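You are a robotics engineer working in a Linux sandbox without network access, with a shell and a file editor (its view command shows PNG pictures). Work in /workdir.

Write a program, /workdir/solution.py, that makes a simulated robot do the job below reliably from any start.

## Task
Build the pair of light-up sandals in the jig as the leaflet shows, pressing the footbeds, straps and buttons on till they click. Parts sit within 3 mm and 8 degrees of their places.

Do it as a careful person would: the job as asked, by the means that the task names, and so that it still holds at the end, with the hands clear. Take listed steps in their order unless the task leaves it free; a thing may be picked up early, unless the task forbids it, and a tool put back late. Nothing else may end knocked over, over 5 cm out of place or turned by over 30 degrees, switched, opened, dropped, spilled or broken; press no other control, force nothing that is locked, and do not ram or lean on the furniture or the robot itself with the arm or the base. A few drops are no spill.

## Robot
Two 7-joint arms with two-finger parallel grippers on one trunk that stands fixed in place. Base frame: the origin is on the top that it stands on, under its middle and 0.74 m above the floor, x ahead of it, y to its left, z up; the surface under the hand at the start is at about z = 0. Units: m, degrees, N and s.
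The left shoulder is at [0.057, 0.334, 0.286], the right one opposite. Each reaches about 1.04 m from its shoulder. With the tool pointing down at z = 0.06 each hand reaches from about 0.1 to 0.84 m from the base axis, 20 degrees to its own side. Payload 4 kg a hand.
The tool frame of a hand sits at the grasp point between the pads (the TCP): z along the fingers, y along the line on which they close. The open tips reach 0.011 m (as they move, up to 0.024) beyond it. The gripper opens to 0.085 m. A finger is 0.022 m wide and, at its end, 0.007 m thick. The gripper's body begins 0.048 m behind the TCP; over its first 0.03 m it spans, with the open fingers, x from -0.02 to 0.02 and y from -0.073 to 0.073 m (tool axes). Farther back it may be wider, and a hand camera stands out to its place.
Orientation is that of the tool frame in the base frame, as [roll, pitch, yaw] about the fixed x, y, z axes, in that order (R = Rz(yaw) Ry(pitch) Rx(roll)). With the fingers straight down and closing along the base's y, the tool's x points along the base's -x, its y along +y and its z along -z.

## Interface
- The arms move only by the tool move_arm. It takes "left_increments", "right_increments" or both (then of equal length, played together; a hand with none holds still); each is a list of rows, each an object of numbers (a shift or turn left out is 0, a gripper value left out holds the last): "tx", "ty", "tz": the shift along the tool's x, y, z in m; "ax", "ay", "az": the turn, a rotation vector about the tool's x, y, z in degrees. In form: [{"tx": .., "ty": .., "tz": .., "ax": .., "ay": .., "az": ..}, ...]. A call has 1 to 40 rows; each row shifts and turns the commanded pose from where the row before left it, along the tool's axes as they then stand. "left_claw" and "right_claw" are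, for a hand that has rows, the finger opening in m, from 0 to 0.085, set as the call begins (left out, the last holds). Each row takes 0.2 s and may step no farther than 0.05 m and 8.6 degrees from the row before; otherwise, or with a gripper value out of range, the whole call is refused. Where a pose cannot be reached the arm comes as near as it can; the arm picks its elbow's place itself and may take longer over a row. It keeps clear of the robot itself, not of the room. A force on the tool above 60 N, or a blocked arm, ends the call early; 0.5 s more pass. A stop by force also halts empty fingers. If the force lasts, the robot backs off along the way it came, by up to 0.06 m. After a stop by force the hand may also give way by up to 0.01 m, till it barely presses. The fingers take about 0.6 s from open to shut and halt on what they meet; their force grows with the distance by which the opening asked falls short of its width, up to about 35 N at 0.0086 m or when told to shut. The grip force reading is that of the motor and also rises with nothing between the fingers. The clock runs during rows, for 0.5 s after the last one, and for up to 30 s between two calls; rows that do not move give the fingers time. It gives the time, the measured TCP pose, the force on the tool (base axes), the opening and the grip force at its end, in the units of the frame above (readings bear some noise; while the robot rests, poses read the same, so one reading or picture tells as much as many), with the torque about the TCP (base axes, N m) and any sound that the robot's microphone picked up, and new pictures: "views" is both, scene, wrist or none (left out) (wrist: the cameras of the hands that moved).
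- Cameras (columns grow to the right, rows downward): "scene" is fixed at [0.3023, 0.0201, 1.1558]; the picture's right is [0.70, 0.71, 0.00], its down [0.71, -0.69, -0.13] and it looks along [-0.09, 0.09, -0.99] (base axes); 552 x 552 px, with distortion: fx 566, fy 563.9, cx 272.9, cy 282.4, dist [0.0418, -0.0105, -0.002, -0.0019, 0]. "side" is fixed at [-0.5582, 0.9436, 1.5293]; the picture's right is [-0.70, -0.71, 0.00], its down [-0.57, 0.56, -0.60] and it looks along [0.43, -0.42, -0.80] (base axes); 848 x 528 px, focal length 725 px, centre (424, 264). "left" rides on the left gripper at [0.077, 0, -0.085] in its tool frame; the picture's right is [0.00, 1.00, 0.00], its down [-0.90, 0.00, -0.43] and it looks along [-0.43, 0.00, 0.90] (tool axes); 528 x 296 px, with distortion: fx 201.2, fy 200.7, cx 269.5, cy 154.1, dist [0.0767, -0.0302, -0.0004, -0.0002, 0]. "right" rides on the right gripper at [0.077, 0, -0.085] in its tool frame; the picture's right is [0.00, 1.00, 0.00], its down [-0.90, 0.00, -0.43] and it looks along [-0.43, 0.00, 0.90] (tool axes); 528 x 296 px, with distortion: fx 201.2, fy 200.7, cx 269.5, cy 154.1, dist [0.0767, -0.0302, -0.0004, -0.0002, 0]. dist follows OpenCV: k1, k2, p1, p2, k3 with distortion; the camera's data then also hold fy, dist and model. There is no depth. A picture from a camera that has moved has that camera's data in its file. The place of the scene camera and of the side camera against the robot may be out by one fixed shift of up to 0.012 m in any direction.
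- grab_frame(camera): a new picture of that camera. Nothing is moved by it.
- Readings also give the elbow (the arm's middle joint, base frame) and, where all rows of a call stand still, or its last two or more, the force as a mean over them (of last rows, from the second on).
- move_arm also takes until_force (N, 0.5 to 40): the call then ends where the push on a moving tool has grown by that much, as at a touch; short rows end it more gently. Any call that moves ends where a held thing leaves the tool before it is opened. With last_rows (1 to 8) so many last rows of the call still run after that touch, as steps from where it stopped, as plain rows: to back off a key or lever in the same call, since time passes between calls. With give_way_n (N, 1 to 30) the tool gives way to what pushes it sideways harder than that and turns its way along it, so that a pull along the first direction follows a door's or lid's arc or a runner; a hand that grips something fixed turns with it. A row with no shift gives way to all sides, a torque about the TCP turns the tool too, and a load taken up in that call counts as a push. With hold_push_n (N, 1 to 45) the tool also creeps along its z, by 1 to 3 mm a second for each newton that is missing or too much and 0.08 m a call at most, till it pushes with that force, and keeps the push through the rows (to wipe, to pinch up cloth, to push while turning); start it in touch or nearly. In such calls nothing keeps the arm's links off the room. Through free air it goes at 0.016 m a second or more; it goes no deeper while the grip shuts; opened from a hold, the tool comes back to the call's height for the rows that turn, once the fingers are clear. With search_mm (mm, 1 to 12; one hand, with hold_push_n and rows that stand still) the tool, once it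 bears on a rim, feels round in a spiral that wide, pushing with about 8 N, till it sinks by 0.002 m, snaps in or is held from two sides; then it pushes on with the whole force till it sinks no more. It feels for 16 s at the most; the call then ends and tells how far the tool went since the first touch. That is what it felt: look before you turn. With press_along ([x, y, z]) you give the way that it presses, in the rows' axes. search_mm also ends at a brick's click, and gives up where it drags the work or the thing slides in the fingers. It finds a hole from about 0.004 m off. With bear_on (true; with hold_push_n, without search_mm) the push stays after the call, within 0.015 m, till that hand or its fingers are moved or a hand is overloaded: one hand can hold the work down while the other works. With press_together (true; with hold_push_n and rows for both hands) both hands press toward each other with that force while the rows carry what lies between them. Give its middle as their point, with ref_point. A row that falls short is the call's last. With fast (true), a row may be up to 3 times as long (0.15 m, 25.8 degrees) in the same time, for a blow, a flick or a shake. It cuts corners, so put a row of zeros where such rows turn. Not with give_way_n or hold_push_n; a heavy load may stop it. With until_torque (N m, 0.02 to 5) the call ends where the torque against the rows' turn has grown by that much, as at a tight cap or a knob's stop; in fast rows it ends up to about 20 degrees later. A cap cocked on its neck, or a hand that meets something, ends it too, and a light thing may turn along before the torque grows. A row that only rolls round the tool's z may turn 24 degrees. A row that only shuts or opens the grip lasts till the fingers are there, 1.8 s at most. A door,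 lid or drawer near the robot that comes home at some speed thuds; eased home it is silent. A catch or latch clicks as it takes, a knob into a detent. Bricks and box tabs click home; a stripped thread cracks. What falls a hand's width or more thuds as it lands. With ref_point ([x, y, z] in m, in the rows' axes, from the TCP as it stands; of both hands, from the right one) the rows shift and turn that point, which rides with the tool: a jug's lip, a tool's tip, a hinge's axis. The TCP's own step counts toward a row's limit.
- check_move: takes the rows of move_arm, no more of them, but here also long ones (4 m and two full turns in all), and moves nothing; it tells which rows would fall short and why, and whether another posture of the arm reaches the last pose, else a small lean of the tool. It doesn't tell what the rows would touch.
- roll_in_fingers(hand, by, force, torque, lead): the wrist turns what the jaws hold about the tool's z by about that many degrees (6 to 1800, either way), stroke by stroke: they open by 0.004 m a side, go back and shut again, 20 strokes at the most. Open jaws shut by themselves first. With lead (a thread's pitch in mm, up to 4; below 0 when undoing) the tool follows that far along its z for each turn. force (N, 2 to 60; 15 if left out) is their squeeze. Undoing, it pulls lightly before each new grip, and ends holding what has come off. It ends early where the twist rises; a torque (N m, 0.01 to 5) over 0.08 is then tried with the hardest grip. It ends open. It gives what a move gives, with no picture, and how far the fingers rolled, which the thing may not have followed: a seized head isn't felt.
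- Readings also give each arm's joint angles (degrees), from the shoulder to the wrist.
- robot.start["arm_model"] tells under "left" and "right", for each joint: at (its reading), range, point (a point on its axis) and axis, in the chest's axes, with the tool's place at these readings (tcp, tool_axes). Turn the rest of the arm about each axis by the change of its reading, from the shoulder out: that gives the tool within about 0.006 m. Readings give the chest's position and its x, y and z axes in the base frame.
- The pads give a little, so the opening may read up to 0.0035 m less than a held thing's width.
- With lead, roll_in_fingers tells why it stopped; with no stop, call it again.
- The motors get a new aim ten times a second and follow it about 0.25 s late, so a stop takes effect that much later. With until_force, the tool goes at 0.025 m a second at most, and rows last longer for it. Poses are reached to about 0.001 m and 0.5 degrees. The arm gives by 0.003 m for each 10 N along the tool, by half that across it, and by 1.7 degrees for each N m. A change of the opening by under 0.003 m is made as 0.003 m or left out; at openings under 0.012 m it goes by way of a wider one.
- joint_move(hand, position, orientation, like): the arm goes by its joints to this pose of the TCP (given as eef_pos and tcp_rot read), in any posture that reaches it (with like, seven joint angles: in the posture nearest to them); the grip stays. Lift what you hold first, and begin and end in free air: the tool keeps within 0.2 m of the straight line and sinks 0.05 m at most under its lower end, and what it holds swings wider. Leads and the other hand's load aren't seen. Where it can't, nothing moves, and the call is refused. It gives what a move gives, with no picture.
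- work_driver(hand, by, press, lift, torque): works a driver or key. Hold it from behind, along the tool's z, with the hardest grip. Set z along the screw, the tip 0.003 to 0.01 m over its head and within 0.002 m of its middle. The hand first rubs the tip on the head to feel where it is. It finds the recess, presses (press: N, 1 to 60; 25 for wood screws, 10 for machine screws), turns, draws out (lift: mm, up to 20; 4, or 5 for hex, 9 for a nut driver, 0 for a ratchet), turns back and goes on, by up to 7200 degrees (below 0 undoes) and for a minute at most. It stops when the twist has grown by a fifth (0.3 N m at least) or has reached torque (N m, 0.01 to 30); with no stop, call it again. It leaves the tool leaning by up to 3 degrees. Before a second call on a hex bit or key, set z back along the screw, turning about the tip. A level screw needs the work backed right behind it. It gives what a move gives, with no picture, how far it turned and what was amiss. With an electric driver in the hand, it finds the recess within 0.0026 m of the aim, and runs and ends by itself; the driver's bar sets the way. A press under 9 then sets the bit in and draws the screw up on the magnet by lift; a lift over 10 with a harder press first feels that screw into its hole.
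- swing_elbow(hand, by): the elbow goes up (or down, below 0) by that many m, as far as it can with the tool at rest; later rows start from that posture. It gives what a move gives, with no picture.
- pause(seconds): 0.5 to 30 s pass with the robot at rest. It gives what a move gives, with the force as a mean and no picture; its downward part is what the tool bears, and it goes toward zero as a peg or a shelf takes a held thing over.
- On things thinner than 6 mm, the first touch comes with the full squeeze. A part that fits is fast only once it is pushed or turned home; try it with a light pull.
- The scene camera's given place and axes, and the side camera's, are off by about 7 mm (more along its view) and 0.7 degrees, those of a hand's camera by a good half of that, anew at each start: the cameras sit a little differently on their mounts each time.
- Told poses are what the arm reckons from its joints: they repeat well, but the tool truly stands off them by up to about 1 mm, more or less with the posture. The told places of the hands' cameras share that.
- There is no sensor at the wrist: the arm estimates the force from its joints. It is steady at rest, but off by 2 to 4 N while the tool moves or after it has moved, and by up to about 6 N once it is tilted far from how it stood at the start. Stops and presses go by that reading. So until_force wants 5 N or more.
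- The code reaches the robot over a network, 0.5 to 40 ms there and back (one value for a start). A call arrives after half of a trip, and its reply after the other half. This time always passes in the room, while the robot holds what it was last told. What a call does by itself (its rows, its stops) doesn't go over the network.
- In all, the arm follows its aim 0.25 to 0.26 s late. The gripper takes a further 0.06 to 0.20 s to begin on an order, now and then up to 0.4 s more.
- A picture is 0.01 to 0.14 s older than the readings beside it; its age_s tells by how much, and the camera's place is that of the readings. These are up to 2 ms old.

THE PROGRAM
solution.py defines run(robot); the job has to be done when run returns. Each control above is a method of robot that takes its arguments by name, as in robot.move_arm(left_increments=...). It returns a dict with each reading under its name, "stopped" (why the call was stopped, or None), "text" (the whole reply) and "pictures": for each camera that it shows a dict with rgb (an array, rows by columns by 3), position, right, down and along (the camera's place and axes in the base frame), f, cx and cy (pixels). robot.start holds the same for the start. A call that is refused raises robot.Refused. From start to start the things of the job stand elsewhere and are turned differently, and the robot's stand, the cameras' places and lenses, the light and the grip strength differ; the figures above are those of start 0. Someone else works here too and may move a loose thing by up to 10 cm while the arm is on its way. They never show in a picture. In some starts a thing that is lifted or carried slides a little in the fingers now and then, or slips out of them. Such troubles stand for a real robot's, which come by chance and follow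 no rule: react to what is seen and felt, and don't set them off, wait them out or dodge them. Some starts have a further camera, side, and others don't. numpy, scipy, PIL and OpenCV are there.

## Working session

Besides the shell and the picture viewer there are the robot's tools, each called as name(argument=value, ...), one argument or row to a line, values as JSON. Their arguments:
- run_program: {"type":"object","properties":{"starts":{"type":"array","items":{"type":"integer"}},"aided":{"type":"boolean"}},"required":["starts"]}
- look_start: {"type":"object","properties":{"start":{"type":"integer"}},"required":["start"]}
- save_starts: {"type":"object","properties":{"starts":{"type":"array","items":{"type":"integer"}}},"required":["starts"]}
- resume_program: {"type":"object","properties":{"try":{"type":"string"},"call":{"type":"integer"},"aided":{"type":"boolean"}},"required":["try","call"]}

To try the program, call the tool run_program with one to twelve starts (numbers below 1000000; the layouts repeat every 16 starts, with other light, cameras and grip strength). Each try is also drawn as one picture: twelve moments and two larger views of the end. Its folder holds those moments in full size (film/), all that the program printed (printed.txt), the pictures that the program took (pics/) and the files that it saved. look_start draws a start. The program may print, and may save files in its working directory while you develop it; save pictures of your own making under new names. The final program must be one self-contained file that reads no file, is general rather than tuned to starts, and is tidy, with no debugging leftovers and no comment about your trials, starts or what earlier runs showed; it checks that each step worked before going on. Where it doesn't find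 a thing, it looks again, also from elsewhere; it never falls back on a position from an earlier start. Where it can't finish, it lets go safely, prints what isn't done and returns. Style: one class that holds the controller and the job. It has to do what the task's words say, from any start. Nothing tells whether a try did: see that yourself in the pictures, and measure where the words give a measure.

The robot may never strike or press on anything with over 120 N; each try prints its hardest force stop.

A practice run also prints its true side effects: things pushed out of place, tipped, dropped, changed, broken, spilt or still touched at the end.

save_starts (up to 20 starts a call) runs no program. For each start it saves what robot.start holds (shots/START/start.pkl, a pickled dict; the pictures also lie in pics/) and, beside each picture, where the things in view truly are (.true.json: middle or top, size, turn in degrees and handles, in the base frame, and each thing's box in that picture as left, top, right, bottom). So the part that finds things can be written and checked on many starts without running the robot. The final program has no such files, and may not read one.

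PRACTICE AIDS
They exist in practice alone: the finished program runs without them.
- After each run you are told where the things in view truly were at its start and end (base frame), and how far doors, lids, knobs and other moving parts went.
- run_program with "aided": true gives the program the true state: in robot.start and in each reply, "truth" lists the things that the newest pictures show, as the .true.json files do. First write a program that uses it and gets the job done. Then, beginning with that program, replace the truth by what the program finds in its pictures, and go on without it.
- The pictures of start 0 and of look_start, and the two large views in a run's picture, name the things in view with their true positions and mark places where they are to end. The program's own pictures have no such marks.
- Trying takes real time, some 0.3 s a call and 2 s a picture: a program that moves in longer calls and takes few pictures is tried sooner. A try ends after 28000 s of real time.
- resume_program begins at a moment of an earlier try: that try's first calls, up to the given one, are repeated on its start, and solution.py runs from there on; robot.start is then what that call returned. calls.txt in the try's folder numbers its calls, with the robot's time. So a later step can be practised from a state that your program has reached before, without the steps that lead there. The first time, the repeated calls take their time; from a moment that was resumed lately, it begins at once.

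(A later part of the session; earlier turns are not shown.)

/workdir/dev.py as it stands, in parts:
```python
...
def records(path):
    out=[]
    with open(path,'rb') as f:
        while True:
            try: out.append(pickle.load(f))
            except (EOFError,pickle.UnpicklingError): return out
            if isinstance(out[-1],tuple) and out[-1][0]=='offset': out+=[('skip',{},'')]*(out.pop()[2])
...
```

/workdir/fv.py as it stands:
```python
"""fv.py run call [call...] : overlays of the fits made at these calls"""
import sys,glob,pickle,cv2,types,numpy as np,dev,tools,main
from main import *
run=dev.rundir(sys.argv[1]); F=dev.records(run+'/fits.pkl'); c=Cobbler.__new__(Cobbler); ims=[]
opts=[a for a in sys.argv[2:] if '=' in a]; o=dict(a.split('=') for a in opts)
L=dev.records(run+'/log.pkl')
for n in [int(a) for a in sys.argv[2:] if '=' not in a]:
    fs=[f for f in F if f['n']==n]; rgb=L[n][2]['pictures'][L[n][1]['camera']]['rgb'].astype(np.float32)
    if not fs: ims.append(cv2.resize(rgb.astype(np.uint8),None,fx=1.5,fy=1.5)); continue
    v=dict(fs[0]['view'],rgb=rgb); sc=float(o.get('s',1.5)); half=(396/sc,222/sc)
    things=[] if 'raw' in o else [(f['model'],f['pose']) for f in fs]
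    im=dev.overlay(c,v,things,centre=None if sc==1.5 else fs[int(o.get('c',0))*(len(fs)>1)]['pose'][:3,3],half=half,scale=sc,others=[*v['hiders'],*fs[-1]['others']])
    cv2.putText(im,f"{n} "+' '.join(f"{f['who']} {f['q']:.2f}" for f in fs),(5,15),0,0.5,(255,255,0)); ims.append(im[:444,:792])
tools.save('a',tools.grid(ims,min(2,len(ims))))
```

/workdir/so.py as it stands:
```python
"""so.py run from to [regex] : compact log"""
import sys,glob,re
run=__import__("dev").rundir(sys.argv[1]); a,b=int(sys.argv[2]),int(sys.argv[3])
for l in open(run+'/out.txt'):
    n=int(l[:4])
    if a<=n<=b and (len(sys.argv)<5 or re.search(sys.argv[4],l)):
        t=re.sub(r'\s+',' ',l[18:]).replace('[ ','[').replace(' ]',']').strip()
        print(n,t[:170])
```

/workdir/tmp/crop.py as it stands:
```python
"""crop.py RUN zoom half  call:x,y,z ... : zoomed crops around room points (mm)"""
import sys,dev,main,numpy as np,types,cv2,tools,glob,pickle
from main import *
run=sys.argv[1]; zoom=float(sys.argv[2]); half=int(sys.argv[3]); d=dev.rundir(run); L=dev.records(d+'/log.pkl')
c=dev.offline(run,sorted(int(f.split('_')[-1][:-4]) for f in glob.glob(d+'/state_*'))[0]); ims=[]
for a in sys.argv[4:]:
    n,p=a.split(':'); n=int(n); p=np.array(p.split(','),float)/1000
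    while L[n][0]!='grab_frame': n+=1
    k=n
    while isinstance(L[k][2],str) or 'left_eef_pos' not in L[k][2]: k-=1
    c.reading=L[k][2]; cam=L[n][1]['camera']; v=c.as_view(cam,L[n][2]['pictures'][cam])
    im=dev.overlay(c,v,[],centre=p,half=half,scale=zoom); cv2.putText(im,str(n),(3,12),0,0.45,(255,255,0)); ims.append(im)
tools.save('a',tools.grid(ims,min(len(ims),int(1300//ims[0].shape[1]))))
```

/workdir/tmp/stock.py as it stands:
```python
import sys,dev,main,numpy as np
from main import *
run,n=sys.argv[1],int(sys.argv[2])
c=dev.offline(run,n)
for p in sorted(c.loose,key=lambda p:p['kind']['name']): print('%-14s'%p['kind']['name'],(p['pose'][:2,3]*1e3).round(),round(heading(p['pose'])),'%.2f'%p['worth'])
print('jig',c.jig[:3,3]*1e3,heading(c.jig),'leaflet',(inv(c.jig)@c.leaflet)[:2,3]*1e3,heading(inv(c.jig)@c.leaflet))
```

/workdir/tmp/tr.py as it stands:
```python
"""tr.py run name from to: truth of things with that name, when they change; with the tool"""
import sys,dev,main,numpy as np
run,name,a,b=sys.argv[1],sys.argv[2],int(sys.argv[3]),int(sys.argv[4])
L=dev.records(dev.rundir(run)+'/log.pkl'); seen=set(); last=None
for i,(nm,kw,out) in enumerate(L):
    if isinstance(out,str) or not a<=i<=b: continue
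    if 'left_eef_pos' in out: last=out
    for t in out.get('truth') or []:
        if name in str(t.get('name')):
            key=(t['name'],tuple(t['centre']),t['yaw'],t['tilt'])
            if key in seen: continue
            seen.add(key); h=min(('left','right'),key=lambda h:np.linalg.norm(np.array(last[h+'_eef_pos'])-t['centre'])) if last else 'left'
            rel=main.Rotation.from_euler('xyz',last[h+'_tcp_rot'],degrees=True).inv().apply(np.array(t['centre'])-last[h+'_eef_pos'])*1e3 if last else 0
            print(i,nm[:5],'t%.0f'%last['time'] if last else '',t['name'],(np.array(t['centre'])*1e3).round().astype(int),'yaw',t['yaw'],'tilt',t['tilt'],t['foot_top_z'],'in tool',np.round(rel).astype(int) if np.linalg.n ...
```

```bash
cd /workdir && python3 so.py 20_42 225 400 | grep -v "sink\|travel" | cut -c1-150
```

```text
225 press_from_above l z47.8 err [-0.06 -0.21 0.17] F [0.9, -0.5, 2.2] w14.7 g 0.1
226 push l z47.4 err [0.04 -0.51 1.77] F [1.0, -0.6, 4.0] w15.2 g 1.3
227 push l z46.9 err [-0.06 -0.51 3.27] F [1.0, -0.8, 5.7] w15.6 g 1.2
228 push l z47.2 err [-0.16 -0.41 0.8] F [0.9, -1.1, 3.2] w15.2 g 1.2
229 rise l z133.6 err [0.14 0.29 0.3] F [0.4, -0.4, -0.2] w14.7 g 0.1
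229 > install ==== left arch shank
229 > pick [338.25 244.62] 56 worth 0.10
231 hover l z137.6 err [-0.15 -0.32 -0.6] F [1.2, -0.1, 0.5] w18.0 g 0.1
233 pick l z48.8 err [-0.07 -0.12 0.] F [0.1, -0.1, 0.0] w18.0 g 0.0
234 fit look_closely q0.99 d [-0.22 0.19 -0.] [-0. 0. -0.48] at [334.89 246.45 -0.] 54.4
235 pick l z48.9 err [0.31 -0.05 0.1] F [-0.1, -0.1, 0.1] w18.0 g 0.0
236 pick l z28.3 err [0.21 0.25 0.1] F [-1.4, -0.1, -0.3] w18.0 g 0.0
237 grasp l z28.4 err [0.01 0.15 0.2] F [-1.3, 0.1, -0.2] w12.1 g 40.1
238 grasp l z28.4 err [0.01 0.15 0.2] F [-1.3, 0.0, -0.2] w12.1 g 39.4
239 pick l z38.3 err [0.41 0.15 0.1] F [-0.3, -0.1, -0.6] w12.1 g 39.8
240 rise l z140.9 err [0.31 0.15 0.33] F [0.5, 0.1, 1.4] w12.1 g 39.3
241 fit see_load q0.94 d [0. 0.62 -0.01] [-0.25 0. -0.] at [334.73 246.88 112.48] 54.2
241 > place
242 NOTE arch shank for the left sandal: it slipped out of the fingers
243 let_go l z138.3 err [0.1 0. 0.] F [0.6, -0.2, -0.4] w18.0 g 0.0
243 > search
254 > press_from_above
255 press_from_above l z83.6 err [0.11 0.04 0.03] F [1.2, -0.3, 0.9] w5.9 g 0.0
256 press_from_above l z57.6 err [0. 0. 0.] F [1.1, -1.3, 1.1] w5.9 g 0.4 {'stopped': "stopped in row 9 (left hand): the force on the tool changed by 
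257 push l z57.1 err [0.1 -0. 1.5] F [1.0, -0.7, 2.6] w5.9 g 0.4
258 push l z56.3 err [0.4 -0. 2.7] F [0.7, -1.2, 4.4] w5.9 g 0.8
259 push l z55.7 err [-0.2 -0.9 4.1] F [0.1, -2.6, 5.3] w5.9 g 0.6
260 push l z54.9 err [-0.3 0.9 -0.3] F [1.5, -1.5, 1.0] w5.9 g 0.1
261 rise l z134.5 err [-0.2 1. 0.18] F [1.2, -0.3, -1.0] w5.9 g 0.1
261 > pick [266.29 -76.85] -89 worth 2.00
261 NOTE arch shank for the left sandal: no hand can get at it
261 > search
272 > press_from_above
273 press_from_above l z83.2 err [0.11 0.34 -0.37] F [-0.1, 2.1, 0.7] w5.9 g 0.1
274 press_from_above l z54.5 err [0. 0. 0.] F [0.8, 0.8, 0.8] w5.9 g 0.1 {'stopped': "stopped in row 9 (left hand): the force on the tool changed by a
275 push l z54.2 err [0. -0.1 1.7] F [0.8, 1.1, 3.2] w5.9 g 0.1
276 push l z53.4 err [0.1 -0.2 2.9] F [0.8, 0.7, 5.2] w6.4 g 1.2
277 push l z53.4 err [0. -0.2 0.5] F [0.6, 0.8, 2.7] w6.8 g 1.1
278 rise l z133.7 err [-0.4 0.6 0.23] F [0.5, 1.0, 0.5] w5.9 g 0.0
278 > pick [267.05 -77.48] 88 worth 2.00
278 NOTE arch shank for the left sandal: no hand can get at it
278 > search
289 > press_from_above
290 press_from_above l z83.8 err [0.11 0.24 0.23] F [0.9, -0.4, -0.1] w5.9 g 0.1
291 press_from_above l z53.0 err [0. 0. 0.] F [0.2, 0.9, -0.5] w5.9 g 0.1 {'stopped': "stopped in row 9 (left hand): the force on the tool changed by 
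292 push l z51.3 err [-0.2 0.7 0.3] F [0.4, 1.2, 0.6] w5.9 g 0.1
293 push l z50.3 err [-0.2 0.6 1.3] F [1.0, 0.8, 1.2] w5.9 g 0.0
294 push l z49.1 err [-0. -0.3 2.1] F [0.5, 0.1, 3.3] w5.9 g 0.1
295 push l z47.4 err [0.2 -0.4 2.4] F [0.8, -0.4, 4.4] w5.9 g 0.1
296 push l z47.6 err [-0.2 0.2 0.7] F [1.3, -0.9, 2.1] w5.9 g 0.3
297 rise l z134.8 err [-0. 0.6 1.13] F [0.9, 0.5, -0.2] w5.9 g 0.1
297 > install ==== right arch shank
297 > pick [216.24 -531.98] 71 worth 0.13
300 hover r z138.1 err [-0.04 -0.02 -0.1] F [1.5, 0.5, -0.9] w17.6 g 0.0
302 pick r z48.3 err [-0.29 0.63 -0.5] F [0.4, -1.4, 0.1] w17.6 g 0.1
303 fit look_closely q1.00 d [-0.69 1.44 0.] [-0. 0. 0.21] at [213.61 -530.39 -0.] 70.2
304 pick r z48.7 err [0.19 0.29 -0.1] F [0.1, -1.1, -0.1] w17.6 g 0.0
305 pick r z28.3 err [0.19 0.19 0.1] F [0.4, -1.7, -0.6] w17.6 g 0.1
306 grasp r z28.3 err [0.19 0.29 0.1] F [0.3, -1.6, -0.5] w12.1 g 39.7
307 grasp r z28.3 err [0.19 0.29 0.1] F [0.3, -1.7, -0.6] w12.1 g 39.7
308 pick r z38.7 err [0.29 0.49 0.5] F [0.7, -0.3, -1.9] w12.1 g 39.4
309 rise r z140.2 err [-0.31 0.29 -0.04] F [0.0, 0.0, -1.4] w12.1 g 40.0
310 fit see_load q0.97 d [-0.01 0.24 -0.01] [-0.21 -0. -0.] at [213.02 -529.91 111.89] 70.0
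310 > place
311 NOTE arch shank for the right sandal: it slipped out of the fingers
312 let_go r z139.8 err [0. -0.3 0.] F [-0.3, 0.5, -1.8] w18.0 g 0.1
312 > search
322 > pick [257.26 -482.99] 38 worth 2.00
325 hover r z134.6 err [0.59 0.18 -0.04] F [0.6, -0.6, -0.9] w44.0 g 0.1
326 pick r z50.9 err [-0.41 -0.22 -0.16] F [-0.1, -0.6, -0.2] w44.0 g 0.1
327 pick r z24.4 err [0.19 0.28 -0.24] F [0.0, -0.9, -0.4] w44.0 g 0.0
328 grasp r z24.5 err [0.09 0.18 -0.14] F [-0.1, -0.7, -0.4] w37.6 g 38.1
329 grasp r z24.5 err [0.09 0.18 -0.14] F [0.0, -0.7, -0.4] w37.6 g 37.8
330 pick r z34.3 err [-0.11 0.38 -0.34] F [-0.1, -0.5, -2.6] w37.6 g 37.6
331 rise r z136.7 err [-0.11 0.48 -0.16] F [0.7, -1.1, -2.2] w37.6 g 38.2
331 > set_aside
334 put_down r z48.7 err [-0.93 0.06 0.14] F [-1.0, 0.2, -1.8] w37.6 g 37.6
335 put_down r z25.6 err [0. 0. 0.] F [-0.6, 0.3, -0.6] w37.6 g 38.1 {'stopped': "stopped in row 11 (right hand): the force on the tool changed by as 
336 let_go r z25.5 err [0.1 -0.1 -0.1] F [-0.4, 0.2, -1.1] w44.4 g 0.1
337 rise r z130.1 err [-0.5 -0.5 -0.46] F [-0.6, 0.1, -2.1] w44.4 g 0.2
337 > pick [275.27 50.34] -180 worth 1.00
340 hover r z138.1 err [0.33 -0.14 -0.1] F [0.0, 0.9, 0.4] w17.6 g 0.1
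342 pick r z48.6 err [0.28 -0.46 -0.2] F [0.2, 1.1, -0.6] w17.6 g 0.1
343 fit look_closely q0.98 d [-0.35 0.89 -0.] [-0. 0. -0.82] at [279.25 49.17 -0.] 178.2
344 pick r z48.4 err [-0.05 0.43 -0.4] F [0.4, 1.3, -0.5] w17.6 g 0.0
345 pick r z27.9 err [-0.05 -0.07 -0.3] F [-0.2, 0.7, -0.2] w17.6 g 0.2
346 grasp r z28.0 err [-0.05 -0.07 -0.2] F [-0.2, 0.6, 0.0] w12.1 g 39.7
347 grasp r z28.0 err [-0.05 -0.07 -0.2] F [-0.2, 0.7, 0.0] w12.1 g 39.9
348 pick r z38.9 err [-0.15 -0.67 0.7] F [0.3, 0.3, -2.0] w12.1 g 39.6
349 rise r z139.3 err [-0.35 -0.47 -0.28] F [0.1, -1.0, -1.4] w12.1 g 39.9
350 fit see_load q0.95 d [-0.05 0.24 -0.01] [-0.21 -0. -0.01] at [278.89 48.48 111.29] 178.4
350 > place
351 NOTE arch shank for the right sandal: it slipped out of the fingers
352 let_go r z141.9 err [-0.4 0.6 -0.3] F [0.9, -0.3, -0.5] w18.0 g 0.1
352 > search
362 > pick [290.87 16.62] 147 worth 1.00
365 hover r z138.4 err [0.03 0.48 0.2] F [-0.2, -0.4, -1.2] w18.0 g 0.0
367 pick r z48.4 err [-0.14 -0.25 -0.4] F [0.5, 0.0, -0.4] w18.0 g 0.0
368 fit look_closely q0.83 d [-0.32 1.44 0.] [0. 0. 0.03] at [288.01 15.87 0.] 146.2
369 pick r z48.3 err [-0.71 -0.27 -0.5] F [0.8, 0.3, -0.5] w18.0 g 0.1
370 pick r z28.3 err [-0.41 0.23 0.1] F [0.7, -0.2, 0.9] w18.0 g 0.1
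371 grasp r z28.2 err [-0.41 0.23 0.] F [0.3, -0.3, 0.5] w8.8 g 40.4
372 grasp r z28.2 err [-0.41 0.23 0.] F [0.3, -0.2, 0.5] w8.8 g 39.6
373 pick r z38.7 err [-0.71 0.13 0.5] F [-0.4, 0.0, -1.9] w8.8 g 39.5
374 rise r z139.7 err [-0.51 0.23 -0.13] F [0.1, -0.3, -1.9] w8.8 g 40.1
375 fit see_load q0.33 d [0. 1.07 0.] [0.07 0. 0.] at [286.85 15.3 111.51] 146.4
375 > place
377 fit see_load q0.42 d [0.01 0.05 -0.] [0.04 -0. 0.] at [264.57 -182.54 110.2] 90.1
377 fit see_support q1.00 d [-0.44 0.26 -0.08] [-0. -0. -0.33] at [275.73 -182.09 10.41] -90.1
378 place r z60.9 err [-0.24 -0.74 0.3] F [1.1, -0.9, 0.4] w8.8 g 39.8
379 fit see_support q0.99 d [0.97 0.15 0.13] [-0. -0. -0.08] at [275.88 -183.05 10.53] -90.2
379 > enter home z 43.7
380 enter r z56.1 err [0.01 -0.29 -0.03] F [0.9, -1.6, 0.1] w8.8 g 39.9
385 let_go r z49.9 err [-0.53 -0.31 0.17] F [0.6, -1.6, 0.1] w15.6 g 0.0
386 rise r z134.2 err [0.37 -0.21 0.44] F [-1.3, -0.4, -1.2] w15.6 g 0.1
386 > press_from_above
387 press_from_above r z83.2 err [-0.07 -0.1 -0.48] F [0.3, 0.0, -0.7] w5.3 g 0.0
388 press_from_above r z56.3 err [0. 0. 0.] F [-0.1, -0.5, -0.1] w5.3 g 0.0 {'stopped': "stopped in row 9 (right hand): the force on the tool changed 
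389 push r z55.7 err [0.2 0.1 1.4] F [-0.1, -0.8, 3.2] w5.3 g 2.1
390 push r z55.2 err [0.5 0.3 2.9] F [-0.9, -1.0, 7.5] w5.3 g 1.4
391 push r z55.6 err [0. 0.4 0.9] F [-0.7, -0.4, 1.1] w4.4 g 1.2
392 rise r z133.5 err [0.2 0.3 0.4] F [0.0, 0.2, -1.6] w5.3 g 0.1
392 NOTE arch shank for the right sandal: it doesn't sit in its seat
392 > search
```

```bash
cd /workdir && cat > tmp/slips.py <<'EOF'
import sys,dev,glob,re,numpy as np
for d in sorted(sum((glob.glob(f'runs/{int(r):03d}_*') for r in sys.argv[1:]),[])):
    try: lines=open(d+'/out.txt').read().splitlines()
    except: continue
    hits=[(int(l[:4]),l) for l in lines if 'NOTE' in l and ('slipped' in l or 'slid' in l)]
    if not hits: continue
    L=dev.records(d+'/log.pkl')
    for n,l in hits:
        nm,kw,out=L[n]
        if nm=='grab_frame': print(d[5:],n,l.split('NOTE')[1][:60],'(seen)'); continue
        k=n-1
        while isinstance(L[k][2],str) or 'left_eef_pos' not in L[k][2]: k-=1
        b=L[k][2]; hand=kw.get('hand') or ('left' if 'left_increments' in kw else 'right')
        g=n
        while not(L[g][0]=='move_arm' and hand+'_claw' in L[g][1]): g-=1
        print(d[5:],n,l.split('NOTE')[1].split(' for')[0],nm,'dt %.1f'%(out['time']-b['time']),'since grasp %.1f'%(out['time']-L[g][2]['time']),'moved %.0f'%(1e3*np.linalg.norm(np.subtract(out[hand+'_eef_pos'],b[hand+'_eef_pos']))),'of %.0f'%(1e3*np.linalg.norm(np.subtract(kw['position'],b[hand+'_eef_pos']))) if nm=='joint_move' else '','w',b[hand+'_gripper_width'],out[hand+'_gripper_width'],'f',b[hand+'_finger_force'],out[hand+'_finger_force'],'|',str(out['stopped'])[:110],out.get('heard'))
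EOF
./py tmp/slips.py 16 17 18 19 20
```

```text
016_start1 154  light module move_arm dt 2.0 since grasp 3.1 moved 99  w 0.02 0.0084 f 29.3 0.0 | stopped in row 7 (left hand): the held thing left the tool; the commanded pose is now the measured one thud
017_start12 26  left outsole joint_move dt 1.4 since grasp 4.4 moved 24 of 140 w 0.0559 0.0541 f 4.6 0.0 | stopped (right hand): the held thing left the tool; the commanded pose is now the measured one thud
017_start12 553  heel strap joint_move dt 5.7 since grasp 8.7 moved 250 of 452 w 0.0473 0.0452 f 5.9 0.1 | stopped (left hand): the held thing left the tool; the commanded pose is now the measured one thud
018_start20 69  light module it slipped out of the fingers move_arm dt 1.2 since grasp 1.2 moved 9  w 0.0272 0.0272 f 37.7 0.0 | None None
019_start26 404  arch shank move_arm dt 2.4 since grasp 3.5 moved 101  w 0.012 0.0 f 43.6 2.8 | None thud
019_start29 240  arch shank joint_move dt 2.5 since grasp 6.0 moved 168 of 432 w 0.0121 0.0 f 30.8 25.1 | stopped (left hand): the held thing left the tool; the commanded pose is now the measured one thud
019_start29 315  arch shank move_arm dt 1.6 since grasp 13.6 moved 47  w 0.0376 0.0269 f 30.7 0.1 | stopped in row 3 (right hand): the held thing left the tool; the commanded pose is now the measured one thud
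019_start29 699  heel strap joint_move dt 3.4 since grasp 6.6 moved 138 of 413 w 0.0476 0.0452 f 5.0 0.1 | stopped (right hand): the held thing left the tool; the commanded pose is now the measured one None
019_start29 795  round button move_arm dt 1.3 since grasp 14.1 moved 55  w 0.0156 0.0036 f 30.9 0.0 | stopped in row 4 (right hand): the held thing left the tool; the commanded pose is now the measured one thud
019_start30 422  toe strap move_arm dt 1.6 since grasp 1.6 moved 9  w 0.0625 0.0628 f 4.3 8.8 | stopped in row 3 (left hand): the held thing left the tool; the commanded pose is now the measured one None
020_start41 237  arch shank joint_move dt 4.0 since grasp 7.4 moved 380 of 389 w 0.012 0.0 f 31.1 24.7 | stopped (right hand): the held thing left the tool; the commanded pose is now the measured one thud
020_start42 119  light module joint_move dt 3.9 since grasp 7.4 moved 42 of 210 w 0.0273 0.0156 f 40.1 0.1 | stopped (left hand): the held thing left the tool; the commanded pose is now the measured one thud
020_start42 242  arch shank joint_move dt 5.1 since grasp 8.5 moved 331 of 331 w 0.0121 0.0 f 39.3 31.9 | stopped (left hand): the held thing left the tool; the commanded pose is now the measured one None
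020_start42 311  arch shank joint_move dt 2.0 since grasp 5.5 moved 72 of 351 w 0.0121 0.0 f 40.0 32.2 | stopped (right hand): the held thing left the tool; the commanded pose is now the measured one None
020_start42 351  arch shank joint_move dt 1.7 since grasp 5.2 moved 46 of 232 w 0.0121 0.0 f 39.9 32.4 | stopped (right hand): the held thing left the tool; the commanded pose is now the measured one thud
020_start42 548  right footbed for the right sandal: it has slid in the fing (seen)
020_start43 158  light module joint_move dt 2.0 since grasp 5.4 moved 83 of 312 w 0.02 0.0099 f 29.7 0.1 | stopped (right hand): the held thing left the tool; the commanded pose is now the measured one thud
020_start43 662  heel strap move_arm dt 2.2 since grasp 3.3 moved 84  w 0.0476 0.0456 f 5.4 0.1 | stopped in row 8 (left hand): the held thing left the tool; the commanded pose is now the measured one None
020_start43 828  flower button joint_move dt 5.9 since grasp 9.3 moved 230 of 428 w 0.0204 0.0092 f 32.4 0.0 | stopped (left hand): the held thing left the tool; the commanded pose is now the measured one thud
020_start43 908  flower button move_arm dt 2.4 since grasp 3.5 moved 103  w 0.0204 0.0092 f 32.5 0.0 | stopped in row 9 (right hand): the held thing left the tool; the commanded pose is now the measured one thud
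020_start45 128  light module move_arm dt 1.9 since grasp 3.0 moved 79  w 0.0199 0.0101 f 28.4 0.1 | stopped in row 7 (right hand): the held thing left the tool; the commanded pose is now the measured one None
020_start45 410  left footbed for the left sandal: it has slid in the finger (seen)
020_start55 97  left outsole move_arm dt 1.4 since grasp 8.3 moved 42  w 0.0185 0.0143 f 17.4 0.1 | stopped in row 3 (right hand): the held thing left the tool; the commanded pose is now the measured one thud
020_start55 840  flower button move_arm dt 1.8 since grasp 14.9 moved 83  w 0.0203 0.0091 f 34.8 0.0 | stopped in row 5 (right hand): the held thing left the tool; the commanded pose is now the measured one None
```

```bash
cd /workdir && python3 so.py 20_36 385 440 | grep -v "sink" | cut -c1-150; grep -h "fit see_support" runs/020_start3[4567]/out.txt | awk '{print $1,$6,$7}' | tr '\n' ';' | cut -c1-3000
```

```text
386 hover r z136.2 err [0.25 0.38 0.09] F [0.9, -0.5, 0.8] w53.6 g 0.0
388 pick r z46.5 err [-0.51 -0.41 -0.46] F [1.6, -0.6, 1.1] w53.6 g 0.1
389 fit look_closely q0.97 d [0.12 -0.16 -0.] [0. 0. -0.04] at [250.74 257.79 -0.] -90.1
390 pick r z46.9 err [-0.34 -0.1 -0.06] F [1.6, -0.6, 1.2] w53.6 g 0.1
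391 pick r z26.4 err [-0.44 0.1 0.29] F [0.6, -0.3, 1.4] w53.6 g 0.1
392 grasp r z26.7 err [-0.34 0.4 0.59] F [0.5, 0.0, 1.6] w40.5 g 15.6
393 grasp r z26.8 err [-0.34 0.4 0.69] F [0.4, -0.1, 1.6] w40.5 g 14.9
394 pick r z36.7 err [-0.34 0.3 0.59] F [0.7, 0.0, -0.5] w40.5 g 15.0
395 rise r z138.0 err [0.06 0.3 -0.36] F [0.6, -0.7, 0.6] w40.5 g 14.4
396 fit see_load q0.95 d [0.01 -0.07 0.09] [-0.13 -0.02 0.] at [250.93 258.03 111.26] -90.1
396 > place
396 > travel right [271.29 -83.46 136.7] yaw 0 lean 0
398 fit see_load q0.91 d [0.03 0.12 0.24] [0.06 0.01 0.03] at [276.89 -84.04 110.62] -90.0
398 fit see_support q0.00 d [0.14 -1. -0.] [0. 0. 0.01] at [275.63 -83.61 10.51] -89.7
398 NOTE right footbed for the right sandal: its seat isn't where it should be
398 > set_aside
398 > travel right [325.95 180.06 136.48] yaw -0 lean 0
401 put_down r z51.8 err [0.05 -0.26 0.32] F [0.7, -0.3, 2.1] w40.5 g 14.9
402 put_down r z26.5 err [0. 0. 0.] F [0.2, -0.6, 1.8] w40.5 g 15.3 {'stopped': "stopped in row 11 (right hand): the force on the tool changed by as m
403 let_go r z26.5 err [0.1 0. 0.] F [0.4, -0.1, 1.0] w53.2 g 0.0
404 rise r z130.2 err [0.1 0. 0.36] F [0.2, -0.2, 1.5] w53.2 g 0.0
404 > pick [331.37 180.02] -90 worth 1.00
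404 > travel right [326.37 180.01 136.11] yaw 0 lean 0
406 hover r z136.1 err [-0.27 -0.11 -0.01] F [0.4, -0.4, 0.4] w53.2 g 0.0
408 pick r z47.3 err [-0.56 -0.32 0.34] F [-1.0, -0.2, 2.2] w53.2 g 0.0
409 fit look_closely q0.92 d [-0.41 -0.47 0.] [-0. 0. 0.09] at [331.09 180.22 0.] -89.9
410 pick r z47.2 err [-0.69 0.09 0.24] F [-1.0, -0.5, 2.3] w53.2 g 0.1
411 pick r z25.9 err [-0.69 -0.11 -0.21] F [0.3, -0.2, 2.0] w53.2 g 0.1
412 grasp r z27.5 err [0.21 0.29 1.39] F [1.0, 1.4, 4.0] w40.5 g 15.3
413 grasp r z27.5 err [0.11 0.19 1.39] F [0.8, 1.1, 4.1] w40.5 g 14.7
414 pick r z36.0 err [-0.09 0.09 -0.11] F [-0.6, -0.3, 0.0] w40.5 g 15.4
415 rise r z140.4 err [-0.59 0.39 -0.23] F [0.0, 0.1, 0.9] w40.5 g 14.7
416 fit see_load q0.98 d [0.02 0.35 0.11] [-0.18 -0.01 0.1] at [330.55 180.49 112.98] -89.9
416 > place
416 > travel right [271.29 -83.45 137.37] yaw 0 lean 1
418 fit see_load q0.92 d [-0.02 0.09 0.24] [0.12 0.01 -0.01] at [276.98 -83.94 110.76] -89.8
418 fit see_support q0.00 d [-0.28 -0.6 -0.] [0. -0. -0.04] at [276.03 -83.18 10.51] -89.8
418 NOTE right footbed for the right sandal: its seat isn't where it should be
418 > set_aside
418 > travel right [326.01 180.01 137.15] yaw -0 lean 0
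421 put_down r z52.8 err [0.09 -0.01 0.65] F [0.9, -0.3, 0.4] w40.5 g 14.8
422 put_down r z27.1 err [0. 0. 0.] F [0.4, -0.4, 1.2] w40.5 g 14.9 {'stopped': "stopped in row 11 (right hand): the force on the tool changed by as m
423 let_go r z27.1 err [0. 0. 0.] F [0.4, -0.3, 1.0] w53.2 g 0.0
424 rise r z130.6 err [0.8 0. -0.21] F [0.7, 0.8, 0.5] w53.2 g 0.1
424 > pick [331.37 180.01] -90 worth 1.00
424 > travel right [326.37 180.01 136.11] yaw -180 lean 0
426 hover r z136.0 err [-0.07 0.19 -0.11] F [0.1, -1.0, 2.2] w53.2 g 0.0
428 pick r z47.0 err [-0.33 -0.57 0.04] F [1.4, -0.3, 1.7] w53.2 g 0.1
429 fit look_closely q0.99 d [-0.19 0.24 0.] [0. -0. 0.01] at [332.67 179.86 0.] -90.0
430 pick r z47.3 err [0.43 0.05 0.34] F [1.0, -0.7, 1.6] w53.2 g 0.0
431 pick r z26.0 err [-0.07 -0.45 -0.11] F [0.8, 0.4, 1.5] w53.2 g 0.0
432 grasp r z26.9 err [-0.17 -0.25 0.79] F [0.7, -0.4, 4.1] w40.5 g 15.1
433 grasp r z26.9 err [-0.17 -0.25 0.79] F [0.7, -0.3, 4.1] w40.5 g 15.3
434 pick r z36.1 err [0.43 -0.45 -0.01] F [-0.4, -0.2, 1.5] w40.5 g 14.8
435 rise r z139.0 err [-0.37 -0.35 -0.43] F [0.3, 0.4, 2.2] w40.5 g 14.7
436 fit see_load q0.98 d [0.11 0.1 -0.07] [0.12 -0.05 0.05] at [332.57 179.43 112.02] -90.0
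436 > place
436 > travel right [271.41 -83.38 136.99] yaw -180 lean 0
438 fit see_load q0.91 d [0.01 0.03 0.04] [-0.13 0. 0.02] at [276.4 -83.18 110.66] -89.4
438 fit see_support q0.95 d [-0.01 -0.53 0.02] [-0. -0. -0.31] at [276.1 -83.46 10.53] -90.0
439 place r z63.6 err [0.61 -0.17 0.24] F [0.1, -0.4, 1.6] w46.4 g 39.2
440 fit see_load q0.87 d [0.1 -0.07 0.09] [0.17 -0.08 -0.07] at [276.58 -83.67 37.61] -90.0
440 fit see_support q1.00 d [0.13 0.48 0.08] [-0.01 -0. -0.01] at [276.57 -83.59 10.61] -90.0
440 > enter home z 50.6
45 see_support q0.95;47 see_support q0.97;65 see_support q1.00;98 see_support q0.90;100 see_support q0.98;119 see_support q0.97;153 see_support q0.93;155 see_support q0.98;186 see_support q0.97;188 see_support q0.98;216 see_support q0.98;218 see_support q0.97;247 see_support q0.98;249 see_support q0.98;295 see_support q1.00;297 see_support q0.98;325 see_support q0.97;327 see_support q0.99;354 see_support q1.00;356 see_support q0.98;400 see_support q1.00;402 see_support q1.00;429 see_support q0.88;431 see_support q0.97;461 see_support q0.92;463 see_support q0.99;493 see_support q0.80;495 see_support q0.95;525 see_support q0.93;527 see_support q0.99;558 see_support q1.00;560 see_support q0.98;605 see_support q1.00;607 see_support q1.00;654 q0.96 d;656 q0.93 d;680 q0.91 d;682 q0.81 d;722 q0.58 d;724 q0.60 d;748 q0.70 d;750 q0.66 d;56 see_support q0.93;58 see_support q0.97;76 see_support q1.00;109 see_support q0.87;111 see_support q0.86;129 see_support q0.96;160 see_support q0.97;162 see_support q0.98;212 see_support q0.96;214 see_support q0.98;262 see_support q0.99;264 see_support q0.98;291 see_support q1.00;293 see_support q0.99;320 see_support q0.98;322 see_support q0.96;368 see_support q0.99;370 see_support q0.99;399 see_support q1.00;401 see_support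 q0.99;430 see_support q1.00;432 see_support q1.00;476 see_support q0.99;478 see_support q0.99;530 see_support q0.93;532 see_support q0.98;574 see_support q0.92;576 see_support q0.97;612 see_support q0.96;614 see_support q0.99;665 q1.00 d;667 q0.95 d;716 q1.00 d;718 q0.97 d;750 q0.85 d;752 q0.75 d;776 q0.88 d;778 q0.76 d;802 q0.61 d;804 q0.58 d;828 q0.58 d;830 q0.58 d;43 see_support q0.99;45 see_support q0.97;64 see_support q1.00;78 see_support q0.83;80 see_support q0.91;98 see_support q0.82;129 see_support q0.75;131 see_support q0.82;182 see_support q0.91;184 see_support q0.93;231 see_support q0.79;233 see_support q0.87;277 see_support q0.80;279 see_support q0.91;306 see_support q0.86;308 see_support q0.92;336 see_support q0.97;338 see_support q0.96;367 see_support q1.00;369 see_support q0.99;398 see_support q0.00;418 see_support q0.00;438 see_support q0.95;440 see_support q1.00;467 see_support q0.90;469 see_support q0.96;499 see_support q0.91;501 see_support q0.96;550 see_support q0.82;552 see_support q0.97;581 see_support q0.91;583 see_support q0.99;613 see_support q0.81;615 see_support q0.85;657 q0.96 d;659 q0.92 d;688 q0.75 d;690 q0.73 d;715 q0.73 d;717 q0.83 d;741 q0.55 d;743 q0.50 d;766 q0.55 d;768 q0.47 d;43 see_support q0.97;45 see_support q0.97;63 see_support q1.00;85 see_support q0.72;87 see_support q0.73;106 see_support q0.71;142 see_support q0.68;144 see_support q0.71;173 see_support q0.88;175 see_support q0.96;221 see_support q0.97;223 see_support q0.98;252 see_support q0.97;254 see_support q0.96;283 see_support q0.78;285 see_support q0.85;313 see_support q0.99;315 see_support q0.98;359 see_support q1.00;361 see_support q1.00;388 see_support q1.00;390 see_support q1.00;416 see_support q0
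```

```bash
cd /workdir && ./py fv.py 20_36 398 438
```

```text
(no output)
```

View /workdir/tmp/a.png

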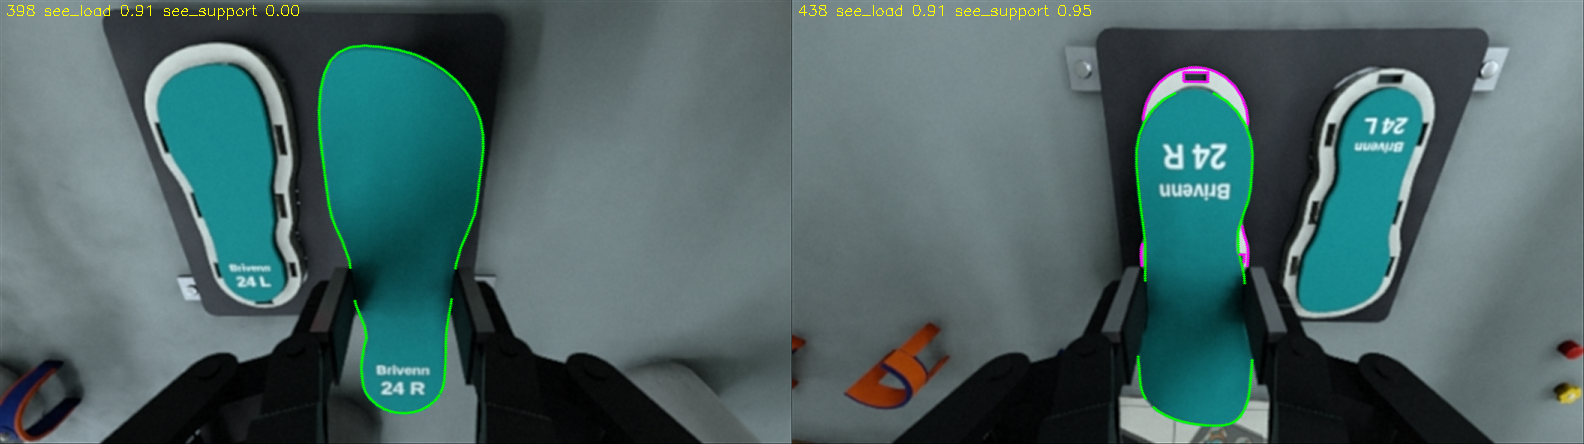

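```bash
cd /workdir && python3 so.py 20_45 575 680 | grep -v "travel" | cut -c1-130 | awk 'NR<32 || NR%6==0' ; python3 so.py 20_45 890 920 | cut -c1-150
```

```text
575 sink r z82.2 err [0.05 0.15 2.05] F [-0.4, -0.4, 4.5] w22.2 g 31.5
576 enter r z84.5 err [0.05 -0.05 0.35] F [-1.2, 0.8, -1.3] w22.2 g 31.2
577 enter r z87.3 err [-0.46 0.31 0.21] F [-0.3, 1.1, -1.1] w22.2 g 30.8
578 sink r z85.8 err [0.07 0.06 0.45] F [0.9, -0.8, 0.0] w22.2 g 31.1
579 sink r z84.3 err [0.37 0.07 0.68] F [0.8, -0.1, -0.2] w22.2 g 30.8
580 sink r z82.8 err [0.14 0.15 0.91] F [1.9, 1.3, 2.4] w22.2 g 30.5
581 sink r z82.5 err [0.21 0.41 2.35] F [0.9, 1.4, 4.9] w22.2 g 30.9
582 enter r z84.3 err [-0.49 0.31 0.15] F [1.9, 2.2, -0.1] w22.2 g 30.5
583 enter r z87.3 err [-0.42 -0.2 0.21] F [-0.7, 1.0, 0.5] w22.2 g 30.9
584 sink r z86.3 err [-0.66 -0.43 0.95] F [0.0, 1.4, 0.7] w22.2 g 30.5
585 sink r z83.7 err [-0.2 -0.53 0.08] F [-1.6, -0.3, 0.7] w22.2 g 30.7
586 sink r z82.8 err [-0.44 -0.26 0.91] F [-0.6, 0.5, 0.9] w22.2 g 30.8
587 sink r z82.5 err [-0.52 0.05 2.35] F [-0.7, 0.6, 4.9] w22.2 g 31.0
588 enter r z84.5 err [-0.42 0.05 0.35] F [0.6, 0.5, 0.8] w22.2 g 30.4
589 enter r z87.9 err [0.24 0.21 0.81] F [1.0, 0.7, -0.6] w22.2 g 31.2
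590 sink r z86.3 err [-0.49 -0.47 0.7] F [1.5, 0.9, -0.2] w22.2 g 30.7
591 sink r z84.6 err [-0.16 -0.42 0.49] F [0.4, 0.6, 0.2] w22.2 g 30.3
592 sink r z83.1 err [-0.33 -0.54 0.47] F [0.7, 0.8, 0.2] w22.2 g 30.5
593 sink r z82.7 err [-0.21 -0.47 1.56] F [-0.2, 1.0, 2.5] w22.2 g 30.8
594 sink r z82.5 err [-0.17 -0.37 2.84] F [0.1, 1.1, 5.2] w22.2 g 31.4
595 enter r z83.7 err [-0.17 -0.47 0.04] F [1.6, 0.9, 1.0] w22.2 g 30.9
596 enter r z87.5 err [-0.14 -0.24 0.42] F [0.8, 1.1, -1.4] w22.2 g 31.1
597 sink r z85.3 err [-0.2 -0.4 -0.05] F [-0.1, 0.0, -0.1] w22.2 g 30.3
598 sink r z84.0 err [-0.46 -0.66 0.39] F [0.0, 0.9, 0.4] w22.2 g 30.3
599 sink r z82.7 err [-0.45 -0.57 0.82] F [-0.4, -1.6, 0.0] w22.2 g 30.5
600 sink r z82.3 err [-0.13 -0.52 2.15] F [0.2, -0.8, 4.4] w22.2 g 30.8
601 enter r z84.1 err [-0.23 -0.42 -0.05] F [0.6, 0.6, -0.2] w22.2 g 30.6
602 enter r z87.4 err [0.16 0.1 0.32] F [0.8, 1.6, 0.2] w22.2 g 30.4
603 sink r z87.1 err [0.57 -0.26 1.75] F [-1.4, 0.3, 2.7] w22.2 g 30.9
604 sink r z83.8 err [-0.03 -0.63 0.18] F [0.9, 0.7, -0.4] w22.2 g 30.4
605 sink r z82.7 err [-0.38 -0.54 0.82] F [1.3, -0.1, 1.1] w22.2 g 30.8
610 sink r z84.9 err [-0.64 -0.5 0.79] F [0.2, 1.4, 0.5] w22.2 g 30.6
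616 sink r z86.4 err [-0.07 0.01 1.05] F [-2.3, 2.2, -0.3] w22.2 g 31.2
622 sink r z86.7 err [-0.17 0.19 1.34] F [-2.0, 2.9, 0.9] w22.2 g 30.8
628 sink r z86.1 err [-0.09 0.84 2.48] F [-0.5, 3.6, 3.5] w22.2 g 30.8
634 enter r z86.5 err [0.02 0.34 0.61] F [1.3, 2.6, -0.1] w22.2 g 31.3
640 enter r z85.0 err [0.46 0.34 0.84] F [1.9, 2.9, -0.8] w22.2 g 30.9
646 enter r z84.8 err [-0.07 0.13 0.64] F [1.1, 1.5, -0.4] w22.2 g 30.6
652 enter r z85.1 err [0.35 -0.25 0.95] F [0.4, 1.7, -1.3] w22.2 g 31.0
658 sink r z82.6 err [0.03 -0.31 2.94] F [1.2, 0.5, 4.3] w22.2 g 30.8
664 sink r z82.6 err [0.1 -0.58 2.45] F [-0.1, 1.1, 3.1] w22.2 g 31.5
670 put_down r z61.7 err [0. 0. 0.] F [-0.5, -0.2, -0.8] w22.2 g 30.9 {'stopped': "stopped in row 10 (right hand): the force on th
890 sink r z106.3 err [-0.05 0.24 0.06] F [0.4, -0.3, 0.8] w15.2 g 30.4
891 sink r z105.2 err [0. 0.36 0.56] F [0.2, 0.5, 0.5] w15.2 g 30.9
892 sink r z103.0 err [-0.35 -0.27 -0.04] F [-0.8, 0.6, 1.2] w15.2 g 30.7
893 sink r z102.5 err [-0.14 0.31 1.06] F [1.1, 0.5, 2.0] w15.2 g 30.4
894 push r z102.3 err [-0.04 0.51 2.86] F [0.6, -0.3, 5.8] w15.2 g 30.6
895 push r z101.2 err [-0.24 0.51 3.76] F [-1.1, -1.3, 7.4] w15.2 g 30.7 {'heard': 'snap'}
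896 push r z101.2 err [-0.24 0.31 0.5] F [-0.7, 1.5, 1.5] w15.2 g 30.3
897 let_go r z100.9 err [-0.14 0.31 0.2] F [0.6, 1.1, 0.1] w21.5 g 0.0
898 rise r z133.8 err [-0.04 0.21 0.37] F [0.6, 1.5, 0.1] w21.5 g 0.0
898 > install ==== right round button
898 > pick [374.45 -146.74] 0 worth 0.47
898 NOTE round button for the right sandal: no hand can get at it
898 > search
898 > travel right [365.37 -154.12 195.41] yaw 150 lean 0
900 > pick [373.92 -146.85] 0 worth 0.11
900 NOTE round button for the right sandal: no hand can get at it
900 > search
900 > travel right [362.66 -123.26 195.42] yaw 0 lean 0
902 > pick [374.08 -146.96] -0 worth 0.23
902 NOTE round button for the right sandal: no hand can get at it
902 > search
902 > travel right [332.66 -122.72 195.41] yaw 0 lean 0
904 > pick [374.08 -147.02] 0 worth 0.27
904 NOTE round button for the right sandal: no hand can get at it
904 > search
904 > travel right [365.91 -122.39 195.42] yaw -150 lean 0
906 > pick [374.17 -147.02] -0 worth 0.25
906 NOTE round button for the right sandal: no hand can get at it
906 > search
906 > travel right [333.44 -93.59 195.42] yaw 30 lean 0
908 > travel left [362.58 -153.7 111.34] yaw -150 lean 25
908 > travel right [445. -330. 660.] yaw -0 lean 50
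911 > travel left [388.68 -153.7 111.34] yaw -30 lean 25
914 > travel left [375.63 -131.1 111.34] yaw 90 lean 25
917 > pick [373.43 -147.83] -0 worth 0.32
917 NOTE round button for the right sandal: no hand can get at it
```

```bash
cd /workdir && python3 so.py 20_49 495 560 | cut -c1-170; ./py tmp/tr.py 20_49 "toe strap" 490 540
```

```text
495 let_go l z73.5 err [0.11 -0.58 -0.5] F [0.2, -0.7, 0.9] w30.5 g 0.0
496 rise l z134.4 err [0.01 0.42 0.2] F [2.5, 1.8, -0.1] w30.5 g 0.0
496 > install ==== right toe strap
496 > pick [187.1 -495.97] 16 worth 0.42
496 > travel left [197.82 -484.13 163.9] yaw -132 lean 47
498 hover l z164.4 err [0.58 0.13 0.5] F [0.6, 2.1, 3.7] w46.4 g 0.1
500 pick l z85.5 err [-0.09 -0.09 -0.46] F [-1.8, 2.0, 2.6] w46.4 g 0.1
501 fit look_closely q0.56 d [-0.2 0.12 0.] [-0. -0. -0.06] at [187.61 -494.86 0.] 16.1
502 pick l z86.0 err [0.23 -0.13 0.04] F [-1.8, 2.0, 2.7] w46.4 g 0.0
503 pick l z54.5 err [0.03 -0.23 0.6] F [0.1, 1.9, 5.0] w46.4 g 0.1
504 grasp l z54.2 err [-0.07 -0.03 0.3] F [-0.1, 1.3, 4.5] w12.4 g 0.1
505 grasp l z54.0 err [-0.07 -0.03 0.1] F [-0.2, 1.4, 4.5] w12.4 g 0.1
505 NOTE toe strap for the right sandal: the fingers didn't get hold of it
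506 rise l z130.5 err [-0.17 0.67 0.33] F [0.2, 1.5, 0.9] w12.4 g 0.1
506 > search
506 > travel right [255.21 -428.8 178.57] yaw 30 lean 25
506 > travel left [444.9 329.9 660.] yaw -0 lean 50
510 > travel left [185.87 -396.54 124.36] yaw -90 lean 15
510 > travel right [444.9 -330.1 660.] yaw -0 lean 50
514 > travel left [201.95 -421.01 131.7] yaw 60 lean 25
517 > travel right [238.19 -448.85 124.36] yaw 180 lean 15
517 > travel left [444.9 329.9 660.] yaw -0 lean 50
522 > search
522 > travel right [170.23 -473.09 189.1] yaw -150 lean 15
524 > travel right [223.61 -411.34 124.36] yaw -150 lean 15
526 > travel right [210.45 -437.5 131.7] yaw 0 lean 25
529 > travel left [178.3 -405.35 131.7] yaw 90 lean 25
529 > travel right [444.9 -330.1 660.] yaw -0 lean 50
533 > pick [146.47 -450.14] 37 worth 2.00
533 NOTE toe strap for the right sandal: no hand can get at it
533 > pick [179.51 -349.22] 178 worth 0.35
533 > travel left [184.34 -333.41 163.63] yaw -2 lean 14
536 hover l z163.8 err [0.16 -0.09 0.17] F [1.4, -0.2, 1.2] w12.4 g 0.1
538 pick l z88.7 err [-0.11 0.61 -0.08] F [0.2, -0.2, 0.9] w12.4 g 0.1
539 fit look_closely q0.41 d [0.51 -0.2 -0.] [0. -0. 0.12] at [178.46 -349.76 -0.] 177.2
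540 pick l z89.1 err [0.42 0.18 0.32] F [0.2, -0.2, 1.0] w12.4 g 0.2
541 pick l z53.5 err [-0.38 0.08 -0.13] F [0.2, 1.7, 2.4] w12.4 g 0.1
542 grasp l z53.7 err [-0.38 0.08 0.07] F [0.2, 1.6, 2.5] w4.9 g 34.2
543 grasp l z53.7 err [-0.38 0.08 0.07] F [0.3, 1.6, 2.5] w4.3 g 34.1
544 grasp l z53.7 err [-0.38 0.08 0.07] F [0.2, 1.7, 2.6] w4.3 g 34.0
545 pick l z63.8 err [-0.68 0.38 0.17] F [0.6, 1.7, -0.2] w4.3 g 33.8
546 rise l z146.6 err [0.02 -0.22 0.05] F [1.5, 2.2, 1.1] w4.3 g 33.6
546 > set_aside
546 > travel left [408.12 -132.15 163.7] yaw -45 lean 14
549 put_down l z78.9 err [-0.02 -0.35 0.2] F [1.0, 1.0, 1.6] w4.3 g 33.8
550 put_down l z53.6 err [0. 0. 0.] F [1.2, 1.3, 1.2] w4.3 g 34.0 {'stopped': "stopped in row 11 (left hand): the force on the tool changed by as much as was asked; the c
551 let_go l z53.3 err [-0.3 0.1 -0.3] F [2.1, 1.4, 1.9] w11.9 g 0.1
552 rise l z134.2 err [0.5 -0.5 0.22] F [1.2, 1.2, -0.1] w11.9 g 0.1
552 > pick [146.47 -450.14] 37 worth 2.00
552 NOTE toe strap for the right sandal: no hand can get at it
552 > search
552 > travel right [156.77 -439.3 196.12] yaw 180 lean 0
552 > travel left [444.9 329.9 660.] yaw -0 lean 50
556 > travel left [174.83 -413.1 124.36] yaw -90 lean 15
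556 > travel right [444.9 -330.1 660.] yaw -0 lean 50
490 move_ t844 toe strap [316 123  45] yaw -90.0 tilt 0 [0.02, 0.07] in tool [ 1  0 31]  
490 move_ t844 toe strap [ 187 -495   25] yaw -164.0 tilt 0 [0.0, 0.05] in tool -  
493 move_ t846 toe strap [316 123  44] yaw -90.0 tilt 0 [0.019, 0.069] in tool [ 1  0 31]  snap
504 move_ t865 toe strap [ 161 -469   10] yaw -143.0 tilt 85 [-0.003, 0.023] in tool [-22  37  41]  
```

```bash
cd /workdir && ./py fv.py 20_49 501 raw=1 && cp tmp/a.png tmp/b.png && ./py tmp/crop.py 20_49 3 70 499:187,-495,25 501:187,-495,25 510:161,-469,10 514:161,-469,10 517:161,-469,10 519:161,-469,10 ; ./py tmp/stock.py 20_49 496 2>&1 | head -30
```

```text
arch shank     [105. 319.] -8 -0.19
flower button  [ 319. -365.] -2 0.44
flower button  [195. 436.] 54 0.48
heel strap     [ 179. -351.] 177 0.47
heel strap     [333. 499.] -95 0.30
instep strap   [ 405. -262.] 173 0.47
instep strap   [417. 278.] 43 0.52
round button   [214. 508.] 0 0.40
round button   [ 334. -189.] 0 0.56
toe strap      [ 187. -496.] 16 0.42
jig [275.86  70.5   -0.26] -90.09360646993166 leaflet [-39.94 217.9 ] 0.05430904320160945
```

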